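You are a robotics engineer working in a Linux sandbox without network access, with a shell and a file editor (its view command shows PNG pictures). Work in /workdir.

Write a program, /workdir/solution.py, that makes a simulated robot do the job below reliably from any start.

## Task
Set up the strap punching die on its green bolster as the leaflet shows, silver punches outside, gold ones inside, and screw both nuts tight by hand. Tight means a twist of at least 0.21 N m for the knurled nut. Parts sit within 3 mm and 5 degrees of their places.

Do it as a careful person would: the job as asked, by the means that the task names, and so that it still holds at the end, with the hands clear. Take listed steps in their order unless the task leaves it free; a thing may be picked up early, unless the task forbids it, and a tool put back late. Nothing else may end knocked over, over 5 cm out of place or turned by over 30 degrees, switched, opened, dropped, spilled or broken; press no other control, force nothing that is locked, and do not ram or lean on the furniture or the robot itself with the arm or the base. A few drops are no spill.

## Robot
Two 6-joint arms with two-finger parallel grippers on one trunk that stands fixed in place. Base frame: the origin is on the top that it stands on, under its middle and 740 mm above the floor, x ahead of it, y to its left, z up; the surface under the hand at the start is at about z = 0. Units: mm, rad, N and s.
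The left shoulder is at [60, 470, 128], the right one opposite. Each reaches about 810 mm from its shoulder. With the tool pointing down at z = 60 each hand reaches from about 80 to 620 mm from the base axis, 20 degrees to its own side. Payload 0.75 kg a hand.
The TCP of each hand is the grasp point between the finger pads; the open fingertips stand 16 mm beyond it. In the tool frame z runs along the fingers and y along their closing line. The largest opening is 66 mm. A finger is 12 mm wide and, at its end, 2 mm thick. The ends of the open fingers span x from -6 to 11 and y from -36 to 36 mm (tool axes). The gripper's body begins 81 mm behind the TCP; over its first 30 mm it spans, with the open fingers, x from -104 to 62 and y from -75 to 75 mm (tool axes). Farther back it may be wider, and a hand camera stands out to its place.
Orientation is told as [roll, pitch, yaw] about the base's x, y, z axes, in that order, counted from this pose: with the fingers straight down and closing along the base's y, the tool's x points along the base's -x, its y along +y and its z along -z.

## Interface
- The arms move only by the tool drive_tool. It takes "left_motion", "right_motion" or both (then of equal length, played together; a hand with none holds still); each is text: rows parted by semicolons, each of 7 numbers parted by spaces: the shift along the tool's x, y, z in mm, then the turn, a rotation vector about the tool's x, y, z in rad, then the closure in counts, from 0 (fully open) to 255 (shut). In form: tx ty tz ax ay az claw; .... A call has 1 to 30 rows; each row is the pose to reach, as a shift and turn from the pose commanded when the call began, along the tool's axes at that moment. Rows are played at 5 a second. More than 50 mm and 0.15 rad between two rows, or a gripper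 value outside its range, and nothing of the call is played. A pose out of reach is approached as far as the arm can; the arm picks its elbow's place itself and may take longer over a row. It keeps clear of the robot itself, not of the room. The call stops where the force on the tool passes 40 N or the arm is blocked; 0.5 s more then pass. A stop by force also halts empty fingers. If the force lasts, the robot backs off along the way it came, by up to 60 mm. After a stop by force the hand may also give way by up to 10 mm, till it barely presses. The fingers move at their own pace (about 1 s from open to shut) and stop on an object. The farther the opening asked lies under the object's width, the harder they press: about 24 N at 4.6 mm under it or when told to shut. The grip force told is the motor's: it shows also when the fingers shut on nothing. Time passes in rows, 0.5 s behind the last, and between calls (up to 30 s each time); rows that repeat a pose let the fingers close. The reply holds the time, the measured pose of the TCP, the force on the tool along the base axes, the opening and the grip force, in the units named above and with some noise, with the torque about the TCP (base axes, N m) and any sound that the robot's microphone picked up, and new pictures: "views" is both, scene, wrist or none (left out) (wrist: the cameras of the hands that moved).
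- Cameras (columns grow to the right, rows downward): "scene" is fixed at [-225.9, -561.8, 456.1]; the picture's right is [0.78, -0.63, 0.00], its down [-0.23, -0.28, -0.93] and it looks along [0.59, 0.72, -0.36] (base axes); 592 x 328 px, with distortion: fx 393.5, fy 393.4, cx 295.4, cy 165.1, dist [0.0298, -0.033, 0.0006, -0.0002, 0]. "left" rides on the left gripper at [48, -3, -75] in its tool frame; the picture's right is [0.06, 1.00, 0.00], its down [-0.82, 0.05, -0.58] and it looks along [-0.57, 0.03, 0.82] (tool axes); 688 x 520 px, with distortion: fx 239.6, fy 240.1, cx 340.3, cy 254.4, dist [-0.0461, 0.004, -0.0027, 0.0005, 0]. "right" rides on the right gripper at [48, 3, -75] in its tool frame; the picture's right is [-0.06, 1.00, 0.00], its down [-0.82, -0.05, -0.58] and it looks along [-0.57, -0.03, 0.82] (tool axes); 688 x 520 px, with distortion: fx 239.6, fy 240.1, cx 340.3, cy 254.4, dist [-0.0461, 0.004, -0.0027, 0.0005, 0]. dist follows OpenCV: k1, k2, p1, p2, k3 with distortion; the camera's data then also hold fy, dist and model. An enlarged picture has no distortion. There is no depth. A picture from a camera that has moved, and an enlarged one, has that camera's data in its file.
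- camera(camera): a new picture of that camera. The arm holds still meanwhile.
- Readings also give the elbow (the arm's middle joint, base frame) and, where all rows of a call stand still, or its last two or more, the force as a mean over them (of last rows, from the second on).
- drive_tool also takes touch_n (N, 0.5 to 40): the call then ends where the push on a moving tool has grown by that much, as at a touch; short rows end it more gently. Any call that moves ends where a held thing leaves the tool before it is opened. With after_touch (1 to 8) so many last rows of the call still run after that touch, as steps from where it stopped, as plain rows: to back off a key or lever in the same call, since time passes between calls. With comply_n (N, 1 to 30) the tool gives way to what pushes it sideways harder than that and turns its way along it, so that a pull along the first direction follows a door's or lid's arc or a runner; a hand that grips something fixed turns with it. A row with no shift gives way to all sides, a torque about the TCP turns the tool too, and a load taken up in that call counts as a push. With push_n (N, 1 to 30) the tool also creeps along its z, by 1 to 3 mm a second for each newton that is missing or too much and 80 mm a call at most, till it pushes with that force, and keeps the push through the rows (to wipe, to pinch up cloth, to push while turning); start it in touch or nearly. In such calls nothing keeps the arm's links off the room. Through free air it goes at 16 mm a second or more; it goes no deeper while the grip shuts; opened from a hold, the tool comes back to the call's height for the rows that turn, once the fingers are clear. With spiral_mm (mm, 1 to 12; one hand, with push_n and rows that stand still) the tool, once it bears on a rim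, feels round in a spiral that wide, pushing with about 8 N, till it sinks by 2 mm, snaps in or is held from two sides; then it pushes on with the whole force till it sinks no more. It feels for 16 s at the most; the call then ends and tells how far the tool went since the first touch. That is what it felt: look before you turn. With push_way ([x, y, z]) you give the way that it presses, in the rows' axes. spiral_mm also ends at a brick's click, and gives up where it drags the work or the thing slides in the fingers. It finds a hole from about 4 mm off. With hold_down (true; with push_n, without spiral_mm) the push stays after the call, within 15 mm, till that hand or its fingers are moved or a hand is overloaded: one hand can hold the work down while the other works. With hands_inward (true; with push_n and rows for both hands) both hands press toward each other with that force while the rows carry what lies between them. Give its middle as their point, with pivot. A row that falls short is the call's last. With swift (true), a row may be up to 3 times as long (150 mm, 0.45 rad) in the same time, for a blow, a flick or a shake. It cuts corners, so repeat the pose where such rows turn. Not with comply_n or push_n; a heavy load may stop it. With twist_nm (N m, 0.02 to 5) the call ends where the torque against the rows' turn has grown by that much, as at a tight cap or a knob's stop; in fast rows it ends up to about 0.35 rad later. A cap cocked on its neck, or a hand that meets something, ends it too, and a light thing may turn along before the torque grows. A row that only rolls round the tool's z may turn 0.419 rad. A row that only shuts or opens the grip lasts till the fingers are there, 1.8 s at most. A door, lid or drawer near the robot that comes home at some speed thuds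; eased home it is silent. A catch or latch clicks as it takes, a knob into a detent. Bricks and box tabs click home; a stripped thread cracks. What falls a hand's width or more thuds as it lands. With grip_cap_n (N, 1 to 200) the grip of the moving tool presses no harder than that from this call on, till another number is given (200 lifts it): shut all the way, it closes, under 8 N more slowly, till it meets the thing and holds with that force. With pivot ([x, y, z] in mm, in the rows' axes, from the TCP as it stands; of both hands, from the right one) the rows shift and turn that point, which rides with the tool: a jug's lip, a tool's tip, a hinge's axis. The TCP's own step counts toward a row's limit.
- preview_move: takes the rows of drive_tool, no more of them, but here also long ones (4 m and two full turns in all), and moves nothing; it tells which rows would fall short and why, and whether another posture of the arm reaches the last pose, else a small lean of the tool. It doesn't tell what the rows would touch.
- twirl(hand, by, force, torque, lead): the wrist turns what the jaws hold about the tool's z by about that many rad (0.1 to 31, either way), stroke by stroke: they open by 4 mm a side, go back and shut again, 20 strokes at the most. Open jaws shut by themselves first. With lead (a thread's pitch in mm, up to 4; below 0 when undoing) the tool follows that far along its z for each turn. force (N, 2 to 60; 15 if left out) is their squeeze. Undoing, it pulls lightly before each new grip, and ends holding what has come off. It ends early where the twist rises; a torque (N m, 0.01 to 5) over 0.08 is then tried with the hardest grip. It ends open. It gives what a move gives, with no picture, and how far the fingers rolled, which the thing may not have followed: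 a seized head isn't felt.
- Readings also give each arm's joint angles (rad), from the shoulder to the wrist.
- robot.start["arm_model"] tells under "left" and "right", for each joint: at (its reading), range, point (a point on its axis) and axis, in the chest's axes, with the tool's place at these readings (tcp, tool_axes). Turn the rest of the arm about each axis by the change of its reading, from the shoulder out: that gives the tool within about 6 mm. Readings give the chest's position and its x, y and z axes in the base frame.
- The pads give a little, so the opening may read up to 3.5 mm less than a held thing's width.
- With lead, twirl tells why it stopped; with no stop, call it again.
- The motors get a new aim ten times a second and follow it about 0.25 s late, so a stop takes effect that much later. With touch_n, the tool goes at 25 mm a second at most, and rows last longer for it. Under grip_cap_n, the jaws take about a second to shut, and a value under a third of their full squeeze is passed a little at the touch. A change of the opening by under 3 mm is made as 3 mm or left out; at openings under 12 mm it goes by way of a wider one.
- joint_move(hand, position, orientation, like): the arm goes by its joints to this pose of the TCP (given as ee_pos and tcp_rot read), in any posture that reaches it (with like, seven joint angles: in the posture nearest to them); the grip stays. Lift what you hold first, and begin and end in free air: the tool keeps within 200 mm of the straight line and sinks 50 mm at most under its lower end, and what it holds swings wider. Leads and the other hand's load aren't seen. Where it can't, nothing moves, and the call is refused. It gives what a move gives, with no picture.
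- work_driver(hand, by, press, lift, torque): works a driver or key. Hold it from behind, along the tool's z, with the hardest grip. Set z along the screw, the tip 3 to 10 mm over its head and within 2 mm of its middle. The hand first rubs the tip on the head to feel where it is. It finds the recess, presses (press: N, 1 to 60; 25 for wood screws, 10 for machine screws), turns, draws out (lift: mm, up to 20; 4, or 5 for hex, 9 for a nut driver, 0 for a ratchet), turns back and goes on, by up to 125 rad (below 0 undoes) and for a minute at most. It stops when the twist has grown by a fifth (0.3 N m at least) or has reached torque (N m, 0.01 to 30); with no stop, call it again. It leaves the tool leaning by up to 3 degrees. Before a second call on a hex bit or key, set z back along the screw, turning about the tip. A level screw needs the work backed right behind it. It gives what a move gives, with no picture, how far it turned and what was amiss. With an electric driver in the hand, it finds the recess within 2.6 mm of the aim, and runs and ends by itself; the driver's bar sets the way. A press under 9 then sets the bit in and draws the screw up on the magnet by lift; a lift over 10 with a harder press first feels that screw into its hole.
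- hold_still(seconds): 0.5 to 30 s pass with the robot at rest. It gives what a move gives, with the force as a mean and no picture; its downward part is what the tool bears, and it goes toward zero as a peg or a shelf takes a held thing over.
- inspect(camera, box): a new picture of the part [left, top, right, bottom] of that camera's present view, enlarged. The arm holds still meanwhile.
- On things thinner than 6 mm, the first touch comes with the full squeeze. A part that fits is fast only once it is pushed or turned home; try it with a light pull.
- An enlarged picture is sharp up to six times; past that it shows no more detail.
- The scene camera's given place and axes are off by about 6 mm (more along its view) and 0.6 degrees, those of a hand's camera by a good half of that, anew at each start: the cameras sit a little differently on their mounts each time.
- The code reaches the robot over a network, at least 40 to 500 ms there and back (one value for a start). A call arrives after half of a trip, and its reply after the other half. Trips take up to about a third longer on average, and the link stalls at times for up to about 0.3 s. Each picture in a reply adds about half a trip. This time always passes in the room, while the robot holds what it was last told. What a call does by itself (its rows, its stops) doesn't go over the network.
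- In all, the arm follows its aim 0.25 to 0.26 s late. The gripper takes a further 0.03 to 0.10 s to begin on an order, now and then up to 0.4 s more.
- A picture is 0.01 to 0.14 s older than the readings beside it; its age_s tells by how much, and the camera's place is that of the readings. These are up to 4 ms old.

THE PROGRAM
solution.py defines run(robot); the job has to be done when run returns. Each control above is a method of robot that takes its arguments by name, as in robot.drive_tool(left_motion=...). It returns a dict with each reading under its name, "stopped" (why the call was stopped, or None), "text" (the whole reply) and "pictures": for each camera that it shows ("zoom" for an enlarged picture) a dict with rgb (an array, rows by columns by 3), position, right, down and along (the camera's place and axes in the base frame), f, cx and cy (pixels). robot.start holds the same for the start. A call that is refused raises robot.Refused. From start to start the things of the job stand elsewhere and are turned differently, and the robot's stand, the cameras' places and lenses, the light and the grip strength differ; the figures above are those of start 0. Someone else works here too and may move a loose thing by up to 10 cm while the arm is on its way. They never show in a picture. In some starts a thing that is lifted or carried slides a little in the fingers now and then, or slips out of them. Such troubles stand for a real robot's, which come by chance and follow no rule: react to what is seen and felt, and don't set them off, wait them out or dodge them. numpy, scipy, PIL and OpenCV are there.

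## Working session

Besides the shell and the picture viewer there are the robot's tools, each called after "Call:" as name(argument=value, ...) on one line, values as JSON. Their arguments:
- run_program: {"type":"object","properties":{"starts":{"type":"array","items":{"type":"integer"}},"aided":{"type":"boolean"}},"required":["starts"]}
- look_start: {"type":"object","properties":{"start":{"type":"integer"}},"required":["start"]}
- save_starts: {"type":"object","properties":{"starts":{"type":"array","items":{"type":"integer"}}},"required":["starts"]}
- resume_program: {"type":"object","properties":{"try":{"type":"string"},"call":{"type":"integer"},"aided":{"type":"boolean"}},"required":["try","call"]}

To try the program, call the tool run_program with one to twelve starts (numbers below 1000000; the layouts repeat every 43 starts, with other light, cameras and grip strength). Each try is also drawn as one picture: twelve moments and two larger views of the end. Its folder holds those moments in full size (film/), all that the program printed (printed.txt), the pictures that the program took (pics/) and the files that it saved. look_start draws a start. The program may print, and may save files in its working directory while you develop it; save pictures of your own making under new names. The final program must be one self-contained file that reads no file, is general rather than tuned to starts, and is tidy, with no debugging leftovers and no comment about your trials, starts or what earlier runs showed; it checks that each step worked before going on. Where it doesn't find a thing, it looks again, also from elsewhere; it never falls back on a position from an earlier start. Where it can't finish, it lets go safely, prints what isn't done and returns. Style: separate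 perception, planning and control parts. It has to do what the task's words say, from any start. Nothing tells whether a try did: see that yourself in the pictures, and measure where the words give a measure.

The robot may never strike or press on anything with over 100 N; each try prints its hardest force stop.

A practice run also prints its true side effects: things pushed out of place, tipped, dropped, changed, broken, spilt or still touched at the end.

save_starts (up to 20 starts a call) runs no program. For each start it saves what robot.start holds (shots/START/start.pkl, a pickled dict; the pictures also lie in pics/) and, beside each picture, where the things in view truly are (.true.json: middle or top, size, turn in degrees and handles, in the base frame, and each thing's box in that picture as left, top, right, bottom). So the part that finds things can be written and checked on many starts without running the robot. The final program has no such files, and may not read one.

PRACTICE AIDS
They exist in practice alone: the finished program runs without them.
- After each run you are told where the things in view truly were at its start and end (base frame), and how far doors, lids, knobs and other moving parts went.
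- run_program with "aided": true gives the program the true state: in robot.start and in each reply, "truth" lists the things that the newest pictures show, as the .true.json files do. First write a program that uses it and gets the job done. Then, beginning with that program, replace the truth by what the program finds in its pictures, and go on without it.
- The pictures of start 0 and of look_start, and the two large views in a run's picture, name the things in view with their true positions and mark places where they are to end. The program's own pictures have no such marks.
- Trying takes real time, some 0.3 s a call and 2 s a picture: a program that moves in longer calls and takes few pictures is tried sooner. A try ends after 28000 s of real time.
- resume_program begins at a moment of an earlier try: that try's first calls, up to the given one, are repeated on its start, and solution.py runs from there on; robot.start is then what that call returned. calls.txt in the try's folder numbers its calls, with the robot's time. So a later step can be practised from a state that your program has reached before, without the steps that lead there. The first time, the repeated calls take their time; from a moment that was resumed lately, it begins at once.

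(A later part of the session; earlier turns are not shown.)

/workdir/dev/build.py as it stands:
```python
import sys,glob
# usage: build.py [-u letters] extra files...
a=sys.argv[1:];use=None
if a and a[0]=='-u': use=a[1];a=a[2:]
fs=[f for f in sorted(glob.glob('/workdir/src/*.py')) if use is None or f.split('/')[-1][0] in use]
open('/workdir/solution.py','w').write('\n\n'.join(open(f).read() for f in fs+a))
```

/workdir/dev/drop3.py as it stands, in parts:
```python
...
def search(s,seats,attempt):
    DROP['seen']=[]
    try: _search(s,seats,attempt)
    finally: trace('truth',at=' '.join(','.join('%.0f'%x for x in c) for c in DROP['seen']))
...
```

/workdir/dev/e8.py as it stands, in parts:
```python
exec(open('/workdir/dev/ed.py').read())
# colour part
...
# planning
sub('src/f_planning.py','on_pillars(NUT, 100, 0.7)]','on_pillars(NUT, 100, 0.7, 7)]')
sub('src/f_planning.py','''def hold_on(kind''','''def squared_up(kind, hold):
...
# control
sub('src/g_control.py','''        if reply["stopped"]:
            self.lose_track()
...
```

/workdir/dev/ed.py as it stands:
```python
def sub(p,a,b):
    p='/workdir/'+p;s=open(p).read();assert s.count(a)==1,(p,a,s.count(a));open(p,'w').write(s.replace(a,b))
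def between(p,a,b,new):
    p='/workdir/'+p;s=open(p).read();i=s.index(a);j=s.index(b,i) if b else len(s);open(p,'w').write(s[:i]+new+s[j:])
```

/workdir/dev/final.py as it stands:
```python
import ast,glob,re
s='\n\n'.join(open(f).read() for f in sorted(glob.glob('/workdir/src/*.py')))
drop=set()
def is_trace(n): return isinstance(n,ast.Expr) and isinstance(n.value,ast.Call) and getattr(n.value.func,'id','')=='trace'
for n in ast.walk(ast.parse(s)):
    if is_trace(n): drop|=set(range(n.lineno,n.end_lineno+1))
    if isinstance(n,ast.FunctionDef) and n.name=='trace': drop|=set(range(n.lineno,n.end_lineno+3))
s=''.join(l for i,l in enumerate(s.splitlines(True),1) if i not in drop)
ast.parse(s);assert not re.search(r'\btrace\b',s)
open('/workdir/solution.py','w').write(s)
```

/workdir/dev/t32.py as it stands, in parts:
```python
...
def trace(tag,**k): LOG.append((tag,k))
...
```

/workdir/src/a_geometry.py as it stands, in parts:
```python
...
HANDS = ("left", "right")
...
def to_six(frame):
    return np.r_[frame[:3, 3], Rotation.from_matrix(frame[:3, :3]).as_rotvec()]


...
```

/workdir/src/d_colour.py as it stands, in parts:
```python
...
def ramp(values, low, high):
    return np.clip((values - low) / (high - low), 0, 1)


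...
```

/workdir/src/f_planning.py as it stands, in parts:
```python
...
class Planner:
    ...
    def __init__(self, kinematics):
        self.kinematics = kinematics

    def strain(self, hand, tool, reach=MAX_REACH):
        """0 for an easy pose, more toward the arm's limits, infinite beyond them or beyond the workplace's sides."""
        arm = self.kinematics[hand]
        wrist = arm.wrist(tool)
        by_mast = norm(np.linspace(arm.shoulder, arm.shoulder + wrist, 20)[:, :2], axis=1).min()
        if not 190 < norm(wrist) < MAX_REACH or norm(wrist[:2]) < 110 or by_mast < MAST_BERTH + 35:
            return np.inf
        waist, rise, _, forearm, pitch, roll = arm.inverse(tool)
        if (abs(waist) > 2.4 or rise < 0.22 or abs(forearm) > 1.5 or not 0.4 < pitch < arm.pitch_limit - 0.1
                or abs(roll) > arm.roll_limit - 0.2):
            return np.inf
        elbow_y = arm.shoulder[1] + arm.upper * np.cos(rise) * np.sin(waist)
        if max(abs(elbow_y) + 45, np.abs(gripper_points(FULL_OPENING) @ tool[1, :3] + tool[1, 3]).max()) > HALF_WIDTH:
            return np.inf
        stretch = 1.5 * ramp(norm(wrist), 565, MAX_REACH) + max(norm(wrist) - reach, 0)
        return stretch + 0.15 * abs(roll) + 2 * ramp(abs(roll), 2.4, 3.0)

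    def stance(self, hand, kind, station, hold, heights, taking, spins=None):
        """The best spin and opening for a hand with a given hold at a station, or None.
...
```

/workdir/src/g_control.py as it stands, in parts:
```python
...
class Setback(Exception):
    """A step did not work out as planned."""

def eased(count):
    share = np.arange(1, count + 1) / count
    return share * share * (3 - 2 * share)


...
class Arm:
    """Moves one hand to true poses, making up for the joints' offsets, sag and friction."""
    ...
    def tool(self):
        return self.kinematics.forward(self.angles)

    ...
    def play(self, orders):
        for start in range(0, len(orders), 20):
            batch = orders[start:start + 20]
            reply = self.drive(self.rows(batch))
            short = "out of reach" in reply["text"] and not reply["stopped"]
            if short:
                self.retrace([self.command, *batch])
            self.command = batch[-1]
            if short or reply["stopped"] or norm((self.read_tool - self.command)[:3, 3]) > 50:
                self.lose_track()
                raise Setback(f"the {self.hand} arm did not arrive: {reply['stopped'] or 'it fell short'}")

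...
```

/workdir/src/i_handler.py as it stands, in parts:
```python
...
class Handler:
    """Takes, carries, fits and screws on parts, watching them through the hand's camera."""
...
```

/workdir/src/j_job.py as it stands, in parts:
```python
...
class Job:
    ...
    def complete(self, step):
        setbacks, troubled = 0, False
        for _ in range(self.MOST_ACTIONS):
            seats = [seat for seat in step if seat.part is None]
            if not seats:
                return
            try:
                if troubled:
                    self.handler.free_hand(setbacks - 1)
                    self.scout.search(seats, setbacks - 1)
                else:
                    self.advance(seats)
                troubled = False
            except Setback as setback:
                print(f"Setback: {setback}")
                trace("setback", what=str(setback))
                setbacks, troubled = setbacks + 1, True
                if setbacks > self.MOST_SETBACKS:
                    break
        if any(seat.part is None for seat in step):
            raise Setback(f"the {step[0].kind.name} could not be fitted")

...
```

Call:
run_program(starts=[80,81,47,98,99,100])

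```text
start 80: the program ran to its end; ended at 1098 s after 609 calls; force stops 0; side effects: none; picture: runs/032_start80/film.png
truly, at the start (base frame, mm): cutting pad middle [191.0, 305.0, 6.0], turned -64.0 degrees; guide plate middle [429.0, 239.0, 6.0], turned 114.0 degrees; striker bar middle [188.0, -122.0, 5.0], turned 24.0 degrees; wide hole punch middle [422.0, 46.0, 34.0], turned -79.0 degrees; fine hole punch middle [431.0, 3.0, 34.0], turned -79.0 degrees; fine hole punch middle [373.0, 36.0, 34.0], turned -79.0 degrees; wide hole punch middle [391.0, -50.0, 34.0], turned -79.0 degrees; gauge peg middle [382.0, -7.0, 45.0], turned -79.0 degrees; spacer bush middle [294.0, 541.0, 8.0], turned -124.0 degrees; die spring middle [273.0, 388.0, 20.0], turned 118.0 degrees; gauge peg middle [440.0, -41.0, 45.0], turned -79.0 degrees; spacer bush middle [251.0, 163.0, 8.0], turned -77.0 degrees; die spring middle [355.0, 432.0, 20.0], turned 141.0 degrees; knurled nut middle [70.0, 138.0, 8.0], turned 11.0 degrees; knurled nut middle [129.0, -1.0, 8.0], turned -78.0 degrees; slotted loop middle [260.0, -340.0, 24.0], turned 0.0 degrees
truly, at the end (base frame, mm): cutting pad middle [316.0, 189.0, 24.0], turned -90.0 degrees; guide plate middle [315.0, 190.0, 44.0], turned 90.0 degrees; striker bar middle [315.0, 190.0, 95.0], turned 90.0 degrees; wide hole punch middle [314.0, 238.0, 59.0], turned 44.0 degrees; fine hole punch middle [314.0, 206.0, 59.0], turned -121.0 degrees; fine hole punch middle [315.0, 174.0, 59.0], turned -90.0 degrees; wide hole punch middle [314.0, 143.0, 59.0], turned -105.0 degrees; spacer bush middle [315.0, 101.0, 30.0], turned -171.0 degrees; die spring middle [314.0, 102.0, 70.0], turned 58.0 degrees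; gauge peg middle [357.0, 230.0, 23.0], turned 164.0 degrees; die spring middle [316.0, 278.0, 70.0], turned 77.0 degrees; knurled nut middle [315.0, 102.0, 107.0], turned 31.0 degrees; knurled nut middle [315.0, 278.0, 107.0], turned -71.0 degrees; slotted loop middle [260.0, -340.0, 24.0], turned 0.0 degrees; slotted loop middle [350.0, -340.0, 24.0], turned -2.0 degrees; slotted loop middle [260.0, -280.0, 24.0], turned 1.0 degrees
The die is set up and both nuts are tight.
real 1985 s, cpu 69 s, 320 MB

start 81: the program ran to its end; ended at 1349 s after 778 calls; force stops 0; side effects: none; picture: runs/032_start81/film.png
truly, at the start (base frame, mm): cutting pad middle [312.0, 366.0, 6.0], turned -170.0 degrees; guide plate middle [456.0, 194.0, 6.0], turned -93.0 degrees; striker bar middle [457.0, -137.0, 5.0], turned 98.0 degrees; wide hole punch middle [352.0, -196.0, 34.0], turned -91.0 degrees; fine hole punch middle [351.0, -240.0, 34.0], turned -91.0 degrees; fine hole punch middle [302.0, -195.0, 34.0], turned -91.0 degrees; wide hole punch middle [300.0, -283.0, 34.0], turned -91.0 degrees; gauge peg middle [301.0, -239.0, 45.0], turned -91.0 degrees; spacer bush middle [538.0, 248.0, 8.0], turned 175.0 degrees; die spring middle [353.0, 186.0, 20.0], turned -151.0 degrees; gauge peg middle [350.0, -284.0, 45.0], turned -91.0 degrees; spacer bush middle [397.0, 109.0, 8.0], turned 112.0 degrees; die spring middle [321.0, 282.0, 20.0], turned -146.0 degrees; knurled nut middle [207.0, -90.0, 8.0], turned 103.0 degrees; knurled nut middle [49.0, -117.0, 8.0], turned 23.0 degrees; punch stand middle [326.0, -240.0, 22.0], turned -91.0 degrees
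truly, at the end (base frame, mm): cutting pad middle [315.0, 40.0, 24.0], turned 90.0 degrees; guide plate middle [315.0, 40.0, 44.0], turned -90.0 degrees; striker bar middle [315.0, 40.0, 95.0], turned -90.0 degrees; fine hole punch middle [315.0, 24.0, 59.0], turned -77.0 degrees; wide hole punch middle [315.0, -8.0, 59.0], turned -60.0 degrees; gauge peg middle [357.0, 0.0, 23.0], turned -135.0 degrees; spacer bush middle [315.0, -48.0, 30.0], turned 168.0 degrees; gauge peg middle [357.0, 80.0, 23.0], turned -159.0 degrees; die spring middle [314.0, -48.0, 70.0], turned -171.0 degrees; knurled nut middle [315.0, 128.0, 107.0], turned 123.0 degrees; knurled nut middle [315.0, -48.0, 107.0], turned 19.0 degrees; slotted loop middle [260.0, -430.0, 24.0], turned 1.0 degrees; slotted loop middle [260.0, -490.0, 24.0], turned 0.0 degrees; slotted loop middle [260.0, -370.0, 24.0], turned -1.0 degrees; slotted loop middle [350.0, -430.0, 24.0], turned -1.0 degrees; slotted loop middle [350.0, -490.0, 24.0], turned -2.0 degrees
Setback: the left arm did not arrive: stopped in row 6 (left hand): the held thing left the tool; the commanded pose is now the measured one
Setback: the right arm did not arrive: stopped in row 20 (right hand): the held thing left the tool; the commanded pose is now the measured one
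The die is set up and both nuts are tight.
real 2459 s, cpu 99 s, 407 MB

start 47: the program ran to its end; ended at 1118 s after 602 calls; force stops 0; side effects: none; picture: runs/032_start47/film.png
truly, at the start (base frame, mm): cutting pad middle [510.0, 391.0, 6.0], turned 177.0 degrees; guide plate middle [434.0, 147.0, 6.0], turned -102.0 degrees; striker bar middle [417.0, -87.0, 5.0], turned -109.0 degrees; wide hole punch middle [319.0, -171.0, 34.0], turned -83.0 degrees; fine hole punch middle [325.0, -215.0, 34.0], turned -83.0 degrees; fine hole punch middle [269.0, -178.0, 34.0], turned -83.0 degrees; wide hole punch middle [281.0, -265.0, 34.0], turned -83.0 degrees; gauge peg middle [275.0, -221.0, 45.0], turned -83.0 degrees; spacer bush middle [247.0, 372.0, 8.0], turned 113.0 degrees; die spring middle [232.0, 156.0, 20.0], turned 46.0 degrees; gauge peg middle [330.0, -259.0, 45.0], turned -83.0 degrees; spacer bush middle [309.0, 320.0, 8.0], turned 112.0 degrees; die spring middle [513.0, 321.0, 20.0], turned -63.0 degrees; knurled nut middle [155.0, 4.0, 8.0], turned 86.0 degrees; knurled nut middle [82.0, -140.0, 8.0], turned -156.0 degrees; punch stand middle [300.0, -218.0, 22.0], turned -83.0 degrees
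truly, at the end (base frame, mm): cutting pad middle [315.0, 40.0, 24.0], turned 90.0 degrees; guide plate middle [315.0, 40.0, 44.0], turned -90.0 degrees; striker bar middle [315.0, 39.0, 95.0], turned -90.0 degrees; wide hole punch middle [316.0, 89.0, 59.0], turned -45.0 degrees; fine hole punch middle [315.0, 24.0, 59.0], turned -89.0 degrees; fine hole punch middle [315.0, 56.0, 59.0], turned -45.0 degrees; wide hole punch middle [315.0, -8.0, 59.0], turned -31.0 degrees; gauge peg middle [357.0, 0.0, 23.0], turned -135.0 degrees; spacer bush middle [315.0, 128.0, 30.0], turned 82.0 degrees; die spring middle [315.0, 128.0, 70.0], turned -10.0 degrees; gauge peg middle [357.0, 80.0, 23.0], turned -152.0 degrees; spacer bush middle [315.0, -48.0, 30.0], turned 80.0 degrees; die spring middle [315.0, -48.0, 70.0], turned -38.0 degrees; knurled nut middle [315.0, 128.0, 107.0], turned 106.0 degrees; knurled nut middle [315.0, -48.0, 107.0], turned -178.0 degrees; slotted loop middle [260.0, -430.0, 24.0], turned 1.0 degrees
The die is set up and both nuts are tight.
real 1918 s, cpu 69 s, 320 MB

start 98: the program ran to its end; ended at 1254 s after 699 calls; force stops 0; side effects: none; picture: runs/032_start98/film.png
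truly, at the start (base frame, mm): cutting pad middle [162.0, 262.0, 6.0], turned 152.0 degrees; guide plate middle [418.0, 271.0, 6.0], turned -94.0 degrees; striker bar middle [462.0, -28.0, 5.0], turned -97.0 degrees; wide hole punch middle [338.0, -124.0, 34.0], turned -97.0 degrees; fine hole punch middle [333.0, -168.0, 34.0], turned -97.0 degrees; fine hole punch middle [289.0, -118.0, 34.0], turned -97.0 degrees; wide hole punch middle [278.0, -205.0, 34.0], turned -97.0 degrees; gauge peg middle [284.0, -162.0, 45.0], turned -97.0 degrees; spacer bush middle [450.0, 420.0, 8.0], turned -63.0 degrees; die spring middle [176.0, 91.0, 20.0], turned 21.0 degrees; gauge peg middle [328.0, -211.0, 45.0], turned -97.0 degrees; spacer bush middle [320.0, 287.0, 8.0], turned -42.0 degrees; die spring middle [253.0, 96.0, 20.0], turned -36.0 degrees; knurled nut middle [157.0, 13.0, 8.0], turned 18.0 degrees; knurled nut middle [112.0, -166.0, 8.0], turned -142.0 degrees; punch stand middle [308.0, -165.0, 22.0], turned -97.0 degrees
truly, at the end (base frame, mm): cutting pad middle [316.0, 89.0, 24.0], turned 90.0 degrees; guide plate middle [315.0, 90.0, 44.0], turned -90.0 degrees; striker bar middle [315.0, 89.0, 95.0], turned -90.0 degrees; wide hole punch middle [315.0, 138.0, 59.0], turned -30.0 degrees; fine hole punch middle [315.0, 74.0, 59.0], turned -90.0 degrees; fine hole punch middle [315.0, 105.0, 59.0], turned -120.0 degrees; wide hole punch middle [315.0, 42.0, 59.0], turned -58.0 degrees; gauge peg middle [357.0, 130.0, 23.0], turned 145.0 degrees; die spring middle [315.0, 2.0, 70.0], turned 36.0 degrees; gauge peg middle [357.0, 50.0, 23.0], turned -120.0 degrees; spacer bush middle [315.0, 2.0, 30.0], turned -61.0 degrees; die spring middle [315.0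, 178.0, 70.0], turned -80.0 degrees; knurled nut middle [315.0, 178.0, 107.0], turned 64.0 degrees; knurled nut middle [315.0, 2.0, 107.0], turned 69.0 degrees; slotted loop middle [260.0, -440.0, 24.0], turned 0.0 degrees; slotted loop middle [260.0, -380.0, 24.0], turned 1.0 degrees
Setback: the right arm did not arrive: stopped in row 6 (right hand): the held thing left the tool; the commanded pose is now the measured one
The die is set up and both nuts are tight.
real 2212 s, cpu 83 s, 398 MB

start 99: the program ran to its end; ended at 1132 s after 615 calls; force stops 0; side effects: none; picture: runs/032_start99/film.png
truly, at the start (base frame, mm): cutting pad middle [314.0, 333.0, 6.0], turned 68.0 degrees; guide plate middle [447.0, 133.0, 6.0], turned -87.0 degrees; striker bar middle [438.0, -190.0, 5.0], turned -82.0 degrees; wide hole punch middle [347.0, -137.0, 34.0], turned -81.0 degrees; fine hole punch middle [354.0, -181.0, 34.0], turned -81.0 degrees; fine hole punch middle [298.0, -144.0, 34.0], turned -81.0 degrees; wide hole punch middle [311.0, -231.0, 34.0], turned -81.0 degrees; gauge peg middle [305.0, -188.0, 45.0], turned -81.0 degrees; spacer bush middle [218.0, 323.0, 8.0], turned -75.0 degrees; die spring middle [333.0, 192.0, 20.0], turned -174.0 degrees; gauge peg middle [361.0, -224.0, 45.0], turned -81.0 degrees; spacer bush middle [158.0, 167.0, 8.0], turned 10.0 degrees; die spring middle [170.0, -80.0, 20.0], turned -10.0 degrees; knurled nut middle [195.0, -15.0, 8.0], turned 64.0 degrees; knurled nut middle [220.0, -267.0, 8.0], turned 172.0 degrees; punch stand middle [329.0, -184.0, 22.0], turned -81.0 degrees
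truly, at the end (base frame, mm): cutting pad middle [315.0, 40.0, 24.0], turned 90.0 degrees; guide plate middle [315.0, 40.0, 44.0], turned -90.0 degrees; striker bar middle [315.0, 39.0, 95.0], turned -90.0 degrees; wide hole punch middle [315.0, 89.0, 59.0], turned -45.0 degrees; fine hole punch middle [315.0, 24.0, 59.0], turned -89.0 degrees; fine hole punch middle [315.0, 56.0, 59.0], turned -45.0 degrees; gauge peg middle [357.0, 0.0, 23.0], turned -101.0 degrees; spacer bush middle [315.0, -48.0, 30.0], turned -105.0 degrees; die spring middle [315.0, 128.0, 70.0], turned -143.0 degrees; gauge peg middle [357.0, 80.0, 23.0], turned -150.0 degrees; die spring middle [315.0, -48.0, 70.0], turned -25.0 degrees; knurled nut middle [315.0, 128.0, 107.0], turned 70.0 degrees; knurled nut middle [315.0, -48.0, 107.0], turned 177.0 degrees; slotted loop middle [260.0, -430.0, 24.0], turned 1.0 degrees; slotted loop middle [260.0, -490.0, 24.0], turned 0.0 degrees; slotted loop middle [260.0, -370.0, 24.0], turned -1.0 degrees
The die is set up and both nuts are tight.
real 1986 s, cpu 69 s, 317 MB

start 100: the program ran to its end; ended at 1496 s after 791 calls; force stops 0; side effects: none; picture: runs/032_start100/film.png
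truly, at the start (base frame, mm): cutting pad middle [333.0, 380.0, 6.0], turned 124.0 degrees; guide plate middle [386.0, 169.0, 6.0], turned 16.0 degrees; striker bar middle [143.0, -11.0, 5.0], turned 84.0 degrees; wide hole punch middle [427.0, -208.0, 34.0], turned -104.0 degrees; fine hole punch middle [416.0, -250.0, 34.0], turned -104.0 degrees; fine hole punch middle [378.0, -195.0, 34.0], turned -104.0 degrees; wide hole punch middle [357.0, -281.0, 34.0], turned -104.0 degrees; gauge peg middle [368.0, -238.0, 45.0], turned -104.0 degrees; spacer bush middle [399.0, 256.0, 8.0], turned -169.0 degrees; die spring middle [458.0, 332.0, 20.0], turned -9.0 degrees; gauge peg middle [405.0, -293.0, 45.0], turned -104.0 degrees; spacer bush middle [208.0, 15.0, 8.0], turned 21.0 degrees; die spring middle [123.0, 134.0, 20.0], turned -14.0 degrees; knurled nut middle [248.0, -256.0, 8.0], turned 76.0 degrees; knurled nut middle [183.0, -359.0, 8.0], turned 87.0 degrees; punch stand middle [392.0, -244.0, 22.0], turned -104.0 degrees
truly, at the end (base frame, mm): cutting pad middle [315.0, -10.0, 24.0], turned 90.0 degrees; guide plate middle [315.0, -10.0, 44.0], turned -90.0 degrees; striker bar middle [315.0, -10.0, 95.0], turned 90.0 degrees; wide hole punch middle [316.0, -58.0, 59.0], turned -45.0 degrees; fine hole punch middle [316.0, -26.0, 59.0], turned -90.0 degrees; fine hole punch middle [316.0, 6.0, 59.0], turned -60.0 degrees; wide hole punch middle [315.0, 38.0, 59.0], turned -60.0 degrees; gauge peg middle [357.0, 30.0, 23.0], turned 16.0 degrees; spacer bush middle [315.0, 79.0, 30.0], turned 145.0 degrees; die spring middle [315.0, 78.0, 70.0], turned -54.0 degrees; gauge peg middle [357.0, -50.0, 23.0], turned 60.0 degrees; spacer bush middle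 [315.0, -98.0, 30.0], turned -74.0 degrees; die spring middle [315.0, -98.0, 70.0], turned -54.0 degrees; knurled nut middle [315.0, -98.0, 107.0], turned 95.0 degrees; knurled nut middle [315.0, 78.0, 107.0], turned -98.0 degrees; slotted loop middle [260.0, -420.0, 24.0], turned -1.0 degrees
Setback: the spacer bush is not where it was
Setback: the right arm did not arrive: it fell short
Setback: the knurled nut sits too askew in the hand
The die is set up and both nuts are tight.
real 2552 s, cpu 104 s, 414 MB
```

```bash
cd /workdir && diff -rq src keep/src_032; for n in 100 81 80; do python3 dev/sum.py 032_start$n | grep -E "^==|\[[0-9]+:|bar |screw" | cut -c1-330; done
```

```text
== 032_start100
85 t342 bush r,0 c0.55 p6p0 [88:spacer bush is not where it was] S X0.69@218,-83,8/0.0
269 t869 bar r,0 c0.51 p5p5p5h9h9Lh9Lh9 d2.4 h9 d6.9 H3/22 ck0.53(-0.5,0.5,-0.8)
340 t1085 nut r,11 c3.42 p6 [342:right arm did not arrive: it fell short] S X0.71@172,-359,9/0.0
355 t1175 nut r,11 c3.43 p5p5p5h8 [362:knurled nut sits too askew in the hand]h9h9 S X0.63@170,17,9/0.0
== 032_start81
106 t348 bush l,24 c4.29 p6p6p6 [112:left arm did not arrive: stopped in row 6 (lef] S X0.66@543,252,8/0.0
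317 t822 bar r,11 c4.98 p5p4p5h9 [324:right arm did not arrive: stopped in row 20 (r] S X0.57@439,27,5/0.3
338 t910 bar l,11 c0.91 p5p5p6h9h9Lh9Lh9Lh9 d2.5 h9 d8.1 H3/19 ck0.51(-0.1,0.5,-0.7)
== 032_start80
228 t643 bar r,0 c4.46 p5p4p5h9h9
236 t679 bar l,0 c0.18 p5p5p6h9h9Lh9 d6.5 H3/8 ck0.61(-0.1,0.4,-0.8)
```

```bash
cd /workdir && sed -n '340,342p;355,372p' runs/032_start100/trace.txt | cut -c1-210; python3 - <<'E'
import re,glob
tr=open('/workdir/runs/032_start100/trace.txt').read().splitlines()
c=int(tr[341].split()[1][1:])
B={int(b.split()[0]):b for b in open('/workdir/runs/032_start100/replies.txt').read().split('== ')[1:] if b.split()[0].isdigit()}
for n in range(c-3,c+1):
    b=B[n];g=lambda k:(re.search(k+r': (.*)',b) or [0,''])[1]
    print(n,b.split()[1],g('right_ee_pos'),g('right_tcp_rot'),g('right_joint angles'),[l[:330] for l in b.splitlines() if 'reach' in l])
for d in sorted(glob.glob('/workdir/runs/032_*')):
    out=[];cur=[]
    for l in open(d+'/trace.txt'):
        if ' plan kind=screw' in l: cur=[];out.append(cur)
        m=re.search(r' twist twist=(\S+)',l)
        if m: cur.append(float(m[1]))
    print(d[-12:],[max(x) for x in out if x])
E
```

```text
340 c581 t1085 plan kind=knurled nut y=88.00 cost=3.42 to=[309.16  75.97 100.  ] drag=False tilts=[0. 0.] how=('right', 11)
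341 c586 t1102 pick support=0.89 clarity=0.62 moved=[0.19 1.32 0.18]
342 c588 t1105 setback what=the right arm did not arrive: it fell short
355 c629 t1175 plan kind=knurled nut y=88.00 cost=3.43 to=[309.16  75.97 100.  ] drag=False tilts=[0. 0.] how=('right', 11)
356 c633 t1188 pick support=0.88 clarity=0.60 moved=[0.13 0.44 0.5 ]
357 c637 t1197 pick support=0.82 clarity=0.57 moved=[0.32 0.38 0.73]
358 c638 t1199 down miss=[-0.85 -2.03 -0.64]
359 c639 t1199 pick support=0.81 clarity=0.55 moved=[0.07 0.11 0.76]
360 c640 t1201 grip opening=28.40 miss=[-0.93 -2.25 -1.34]
361 c642 t1203 hand support=0.87 sought=60 hold=None change=[ 0.23 -0.37 -0.26 -0.15 -2.13  0.05]
362 c642 t1203 setback what=the knurled nut sits too askew in the hand
363 c645 t1206 hand support=0.92 sought=60 hold=None change=[-0.01 -0.    0.2  -0.13  0.14  0.02]
364 c649 t1217 hand support=0.93 sought=60 hold=None change=[-0.26  0.27  0.33 -0.11 -0.18  0.  ]
365 c681 t1266 found kind=punch stand scores=[(0.99, 381, -247), (0.38, 255, -491), (0.31, 353, -426)]
366 c681 t1266 slot empty=1.00 shapes=[0.52 0.41 0.41] gold=0.00 at=[ 346.22 -283.19   30.  ]
367 c681 t1266 slot empty=1.00 shapes=[0.4  0.42 0.42] gold=0.00 at=[ 357.59 -240.69   30.  ]
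368 c681 t1266 slot empty=1.00 shapes=[0.39 0.35 0.35] gold=0.00 at=[ 368.97 -198.18   30.  ]
369 c681 t1266 slot empty=1.00 shapes=[0.41 0.39 0.39] gold=0.00 at=[ 394.52 -296.12   30.  ]
370 c681 t1266 slot empty=1.00 shapes=[0.32 0.39 0.39] gold=0.00 at=[ 405.89 -253.61   30.  ]
371 c681 t1266 slot empty=1.00 shapes=[0.36 0.4  0.4 ] gold=0.00 at=[ 417.27 -211.11   30.  ]
372 c681 t1266 found kind=knurled nut scores=[(0.98, 168, 16), (0.26, 481, -496), (0.22, 276, -559)]
585 drive_tool [178.7, -352.0, 88.8] [0.061, -0.22, -1.3] [1.023, -0.469, 0.0, 2.522, -0.216, 1.203, 2.405] []
586 camera    []
587 drive_tool [178.7, -350.4, 51.8] [0.058, -0.213, -1.292] [1.021, -0.375, 0.0, 2.599, -0.229, 1.031, 2.435] ["right hand out of reach, approached as far as the arm can: row 4 (row 4: the arm would meet the robot's body; short by 3.0 mm and 0.0 rad)"]
588 drive_tool [178.4, -355.3, 81.1] [0.049, -0.232, -1.295] [1.018, -0.45, 0.0, 2.539, -0.22, 1.182, 2.402] []
032_start100 [0.4, 0.35]
/032_start47 [0.33, 0.36]
/032_start80 [0.34, 0.4]
/032_start81 [0.36, 0.41]
/032_start98 [0.37, 0.36]
/032_start99 [0.35, 0.43]
```

```bash
cd /workdir && cat > /tmp/e5.py <<'E'
exec(open('/workdir/dev/ed.py').read())
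sub('src/g_control.py','''def eased(count):''','''class Balk(Setback):
    """An arm was held up on its way."""


def eased(count):''')
sub('src/g_control.py','''                raise Setback(f"the {self.hand} arm did not arrive: {reply['stopped'] or 'it fell short'}")''',
'''                reason = reply["stopped"] or "it fell short"
                raise (Setback if "left the tool" in reason else Balk)(f"the {self.hand} arm did not arrive: {reason}")''')
sub('src/f_planning.py','''        self.kinematics = kinematics

    def strain''','''        self.kinematics = kinematics
        self.shunned = {hand: [] for hand in HANDS}

    def shun(self, hand, tool):
        """Makes poses like this one a last resort for a hand."""
        self.shunned[hand].append(tool)

    def strain''')
sub('src/f_planning.py','''        return stretch + 0.15 * abs(roll) + 2 * ramp(abs(roll), 2.4, 3.0)''',
'''        shunned = sum(norm(to_six(inv(each) @ tool) / np.repeat((90, 0.7), 3)) < 1 for each in self.shunned[hand])
        return stretch + 0.15 * abs(roll) + 2 * ramp(abs(roll), 2.4, 3.0) + 6 * shunned''')
sub('src/j_job.py','''                setbacks, troubled = setbacks + 1, True
''','''                if isinstance(setback, Balk):
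                    self.planner.shun(self.hands.working.hand, self.hands.working.tool)
                setbacks, troubled = setbacks + 1, True
''')
E
python3 /tmp/e5.py && grep -n -A4 "^def to_six" src/a_geometry.py && ls runs/032_start100/state_581.pkl && cat > dev/res100.py <<'E'
RESUME='/workdir/runs/032_start100/state_581.pkl'
E
python3 dev/build.py dev/harness.py dev/res100.py && python3 -c "import solution" && echo built && awk 'length>120 && !/trace\(/' src/*.py | wc -l
```

```text
41:def to_six(frame):
42-    return np.r_[frame[:3, 3], Rotation.from_matrix(frame[:3, :3]).as_rotvec()]
43-
44-
45-def flat(x, y, yaw=0.0, z=0.0):
runs/032_start100/state_581.pkl
built
0
```

Call:
resume_program(try="032_start100", call=581)

```text
start 100: the program ran to its end; ended at 1427 s after 166 calls; force stops 0; side effects: none; picture: runs/033_start100/film.png
truly, at the start (base frame, mm): cutting pad middle [333.0, 380.0, 6.0], turned 124.0 degrees; guide plate middle [386.0, 169.0, 6.0], turned 16.0 degrees; striker bar middle [143.0, -11.0, 5.0], turned 84.0 degrees; wide hole punch middle [427.0, -208.0, 34.0], turned -104.0 degrees; fine hole punch middle [416.0, -250.0, 34.0], turned -104.0 degrees; fine hole punch middle [378.0, -195.0, 34.0], turned -104.0 degrees; wide hole punch middle [357.0, -281.0, 34.0], turned -104.0 degrees; gauge peg middle [368.0, -238.0, 45.0], turned -104.0 degrees; spacer bush middle [399.0, 256.0, 8.0], turned -169.0 degrees; die spring middle [458.0, 332.0, 20.0], turned -9.0 degrees; gauge peg middle [405.0, -293.0, 45.0], turned -104.0 degrees; spacer bush middle [208.0, 15.0, 8.0], turned 21.0 degrees; die spring middle [123.0, 134.0, 20.0], turned -14.0 degrees; knurled nut middle [248.0, -256.0, 8.0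], turned 76.0 degrees; knurled nut middle [183.0, -359.0, 8.0], turned 87.0 degrees; punch stand middle [392.0, -244.0, 22.0], turned -104.0 degrees
truly, at the end (base frame, mm): cutting pad middle [315.0, -10.0, 24.0], turned 90.0 degrees; guide plate middle [315.0, -10.0, 44.0], turned -90.0 degrees; striker bar middle [315.0, -10.0, 95.0], turned 90.0 degrees; wide hole punch middle [316.0, -58.0, 59.0], turned -45.0 degrees; fine hole punch middle [316.0, -26.0, 59.0], turned -90.0 degrees; fine hole punch middle [316.0, 6.0, 59.0], turned -60.0 degrees; wide hole punch middle [315.0, 38.0, 59.0], turned -60.0 degrees; gauge peg middle [357.0, 30.0, 23.0], turned 16.0 degrees; spacer bush middle [315.0, 79.0, 30.0], turned 145.0 degrees; die spring middle [315.0, 78.0, 70.0], turned -54.0 degrees; gauge peg middle [357.0, -50.0, 23.0], turned 60.0 degrees; spacer bush middle [315.0, -98.0, 30.0], turned -74.0 degrees; die spring middle [315.0, -98.0, 70.0], turned -54.0 degrees; knurled nut middle [315.0, -98.0, 107.0], turned 95.0 degrees; knurled nut middle [315.0, 78.0, 107.0], turned -98.0 degrees; slotted loop middle [260.0, -420.0, 24.0], turned -1.0 degrees
Setback: the knurled nut sits too askew in the hand
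real 429 s, cpu 14 s, 292 MB
```

```bash
cd /workdir && cat > dev/res100.py <<'E'
RESUME='/workdir/runs/032_start100/state_581.pkl'
_drive=Arm.drive;ONCE=[1]
def drive(s,rows,**k):
    r=_drive(s,rows,**k)
    if ONCE and s.tool[2,3]<60: ONCE.pop();r=dict(r,text=r['text']+' out of reach');print('faked at',s.tool[:3,3],s.tool[:3,0])
    return r
Arm.drive=drive
_grasp=Handler.grasp
def grasp(s,part,stance): print('grasp',stance.hand,stance.tool[:3,3],stance.tool[:3,0],round(stance.cost,2));return _grasp(s,part,stance)
Handler.grasp=grasp
E
python3 dev/build.py dev/harness.py dev/res100.py && python3 -c "import solution" && echo built
```

```text
built
```

Call:
resume_program(try="032_start100", call=581)

```text
start 100: the program ran to its end; ended at 1505 s after 205 calls; force stops 0; side effects: none; picture: runs/034_start100/film.png
truly, at the start (base frame, mm): cutting pad middle [333.0, 380.0, 6.0], turned 124.0 degrees; guide plate middle [386.0, 169.0, 6.0], turned 16.0 degrees; striker bar middle [143.0, -11.0, 5.0], turned 84.0 degrees; wide hole punch middle [427.0, -208.0, 34.0], turned -104.0 degrees; fine hole punch middle [416.0, -250.0, 34.0], turned -104.0 degrees; fine hole punch middle [378.0, -195.0, 34.0], turned -104.0 degrees; wide hole punch middle [357.0, -281.0, 34.0], turned -104.0 degrees; gauge peg middle [368.0, -238.0, 45.0], turned -104.0 degrees; spacer bush middle [399.0, 256.0, 8.0], turned -169.0 degrees; die spring middle [458.0, 332.0, 20.0], turned -9.0 degrees; gauge peg middle [405.0, -293.0, 45.0], turned -104.0 degrees; spacer bush middle [208.0, 15.0, 8.0], turned 21.0 degrees; die spring middle [123.0, 134.0, 20.0], turned -14.0 degrees; knurled nut middle [248.0, -256.0, 8.0], turned 76.0 degrees;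 knurled nut middle [183.0, -359.0, 8.0], turned 87.0 degrees; punch stand middle [392.0, -244.0, 22.0], turned -104.0 degrees
truly, at the end (base frame, mm): cutting pad middle [315.0, -10.0, 24.0], turned 90.0 degrees; guide plate middle [315.0, -10.0, 44.0], turned -90.0 degrees; striker bar middle [315.0, -10.0, 95.0], turned 90.0 degrees; wide hole punch middle [316.0, -58.0, 59.0], turned -45.0 degrees; fine hole punch middle [316.0, -26.0, 59.0], turned -90.0 degrees; fine hole punch middle [316.0, 6.0, 59.0], turned -60.0 degrees; gauge peg middle [357.0, 30.0, 23.0], turned 16.0 degrees; gauge peg middle [357.0, -50.0, 23.0], turned 60.0 degrees; spacer bush middle [315.0, -98.0, 30.0], turned -74.0 degrees; die spring middle [315.0, -98.0, 70.0], turned -54.0 degrees; knurled nut middle [315.0, -98.0, 107.0], turned 95.0 degrees; knurled nut middle [315.0, 78.0, 107.0], turned -130.0 degrees; slotted loop middle [260.0, -420.0, 24.0], turned -1.0 degrees; slotted loop middle [260.0, -480.0, 24.0], turned 1.0 degrees; slotted loop middle [350.0, -420.0, 24.0], turned 1.0 degrees; slotted loop middle [350.0, -480.0, 24.0], turned -1.0 degrees
grasp right [ 171.4  -358.62   22.6 ] [-0.25  0.94 -0.21] 0.85
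faked at [ 168.83 -360.46   51.28] [-0.24  0.94 -0.23]
Setback: the right arm did not arrive: it fell short
grasp right [ 173.77 -360.19   22.6 ] [ 0.94 -0.25 -0.21] 0.89
Setback: the right arm did not arrive: it fell short
grasp right [ 172.8  -356.07   20.57] [-0.24 -0.88  0.41] 0.04
real 457 s, cpu 21 s, 309 MB
```

```bash
cd /workdir && python3 dev/final.py && python3 -c "import solution; print('ok')" && echo "long lines:" && awk 'length>120' solution.py && echo "bad words:" && (grep -nE 'open\(|pickle|restore|/workdir|DEV|truth' solution.py; true) && wc -l solution.py && tail -n 40 solution.py
```

```text
ok
long lines:
bad words:
2368 solution.py
                else:
                    self.advance(seats)
                troubled = False
            except Setback as setback:
                print(f"Setback: {setback}")
                if isinstance(setback, Balk):
                    self.planner.shun(self.hands.working.hand, self.hands.working.tool)
                setbacks, troubled = setbacks + 1, True
                if setbacks > self.MOST_SETBACKS:
                    break
        if any(seat.part is None for seat in step):
            raise Setback(f"the {step[0].kind.name} could not be fitted")

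    def stand_down(self):
        """Lets go of whatever is held and takes the hand clear."""
        for choice in range(6 if self.hands.working else 0):
            try:
                self.handler.free_hand(choice)
                return self.hands.park(self.hands.working)
            except Setback as setback:
                print(f"Setback: {setback}")

    def assemble(self):
        for step in self.scene.steps:
            self.complete(step)
        self.hands.park(self.hands.working)

    def run(self):
        try:
            self.scout.get_bearings()
            self.assemble()
            print("The die is set up and both nuts are tight.")
        except (Setback, ArithmeticError, ValueError) as trouble:
            self.stand_down()
            undone = ", ".join(seat.kind.name for seat in self.scene.seats if seat.part is None)
            print(f"Stopped: {trouble}. Not done: {undone or 'taking the hand clear'}.")


def run(robot):
    Job(robot).run()
```

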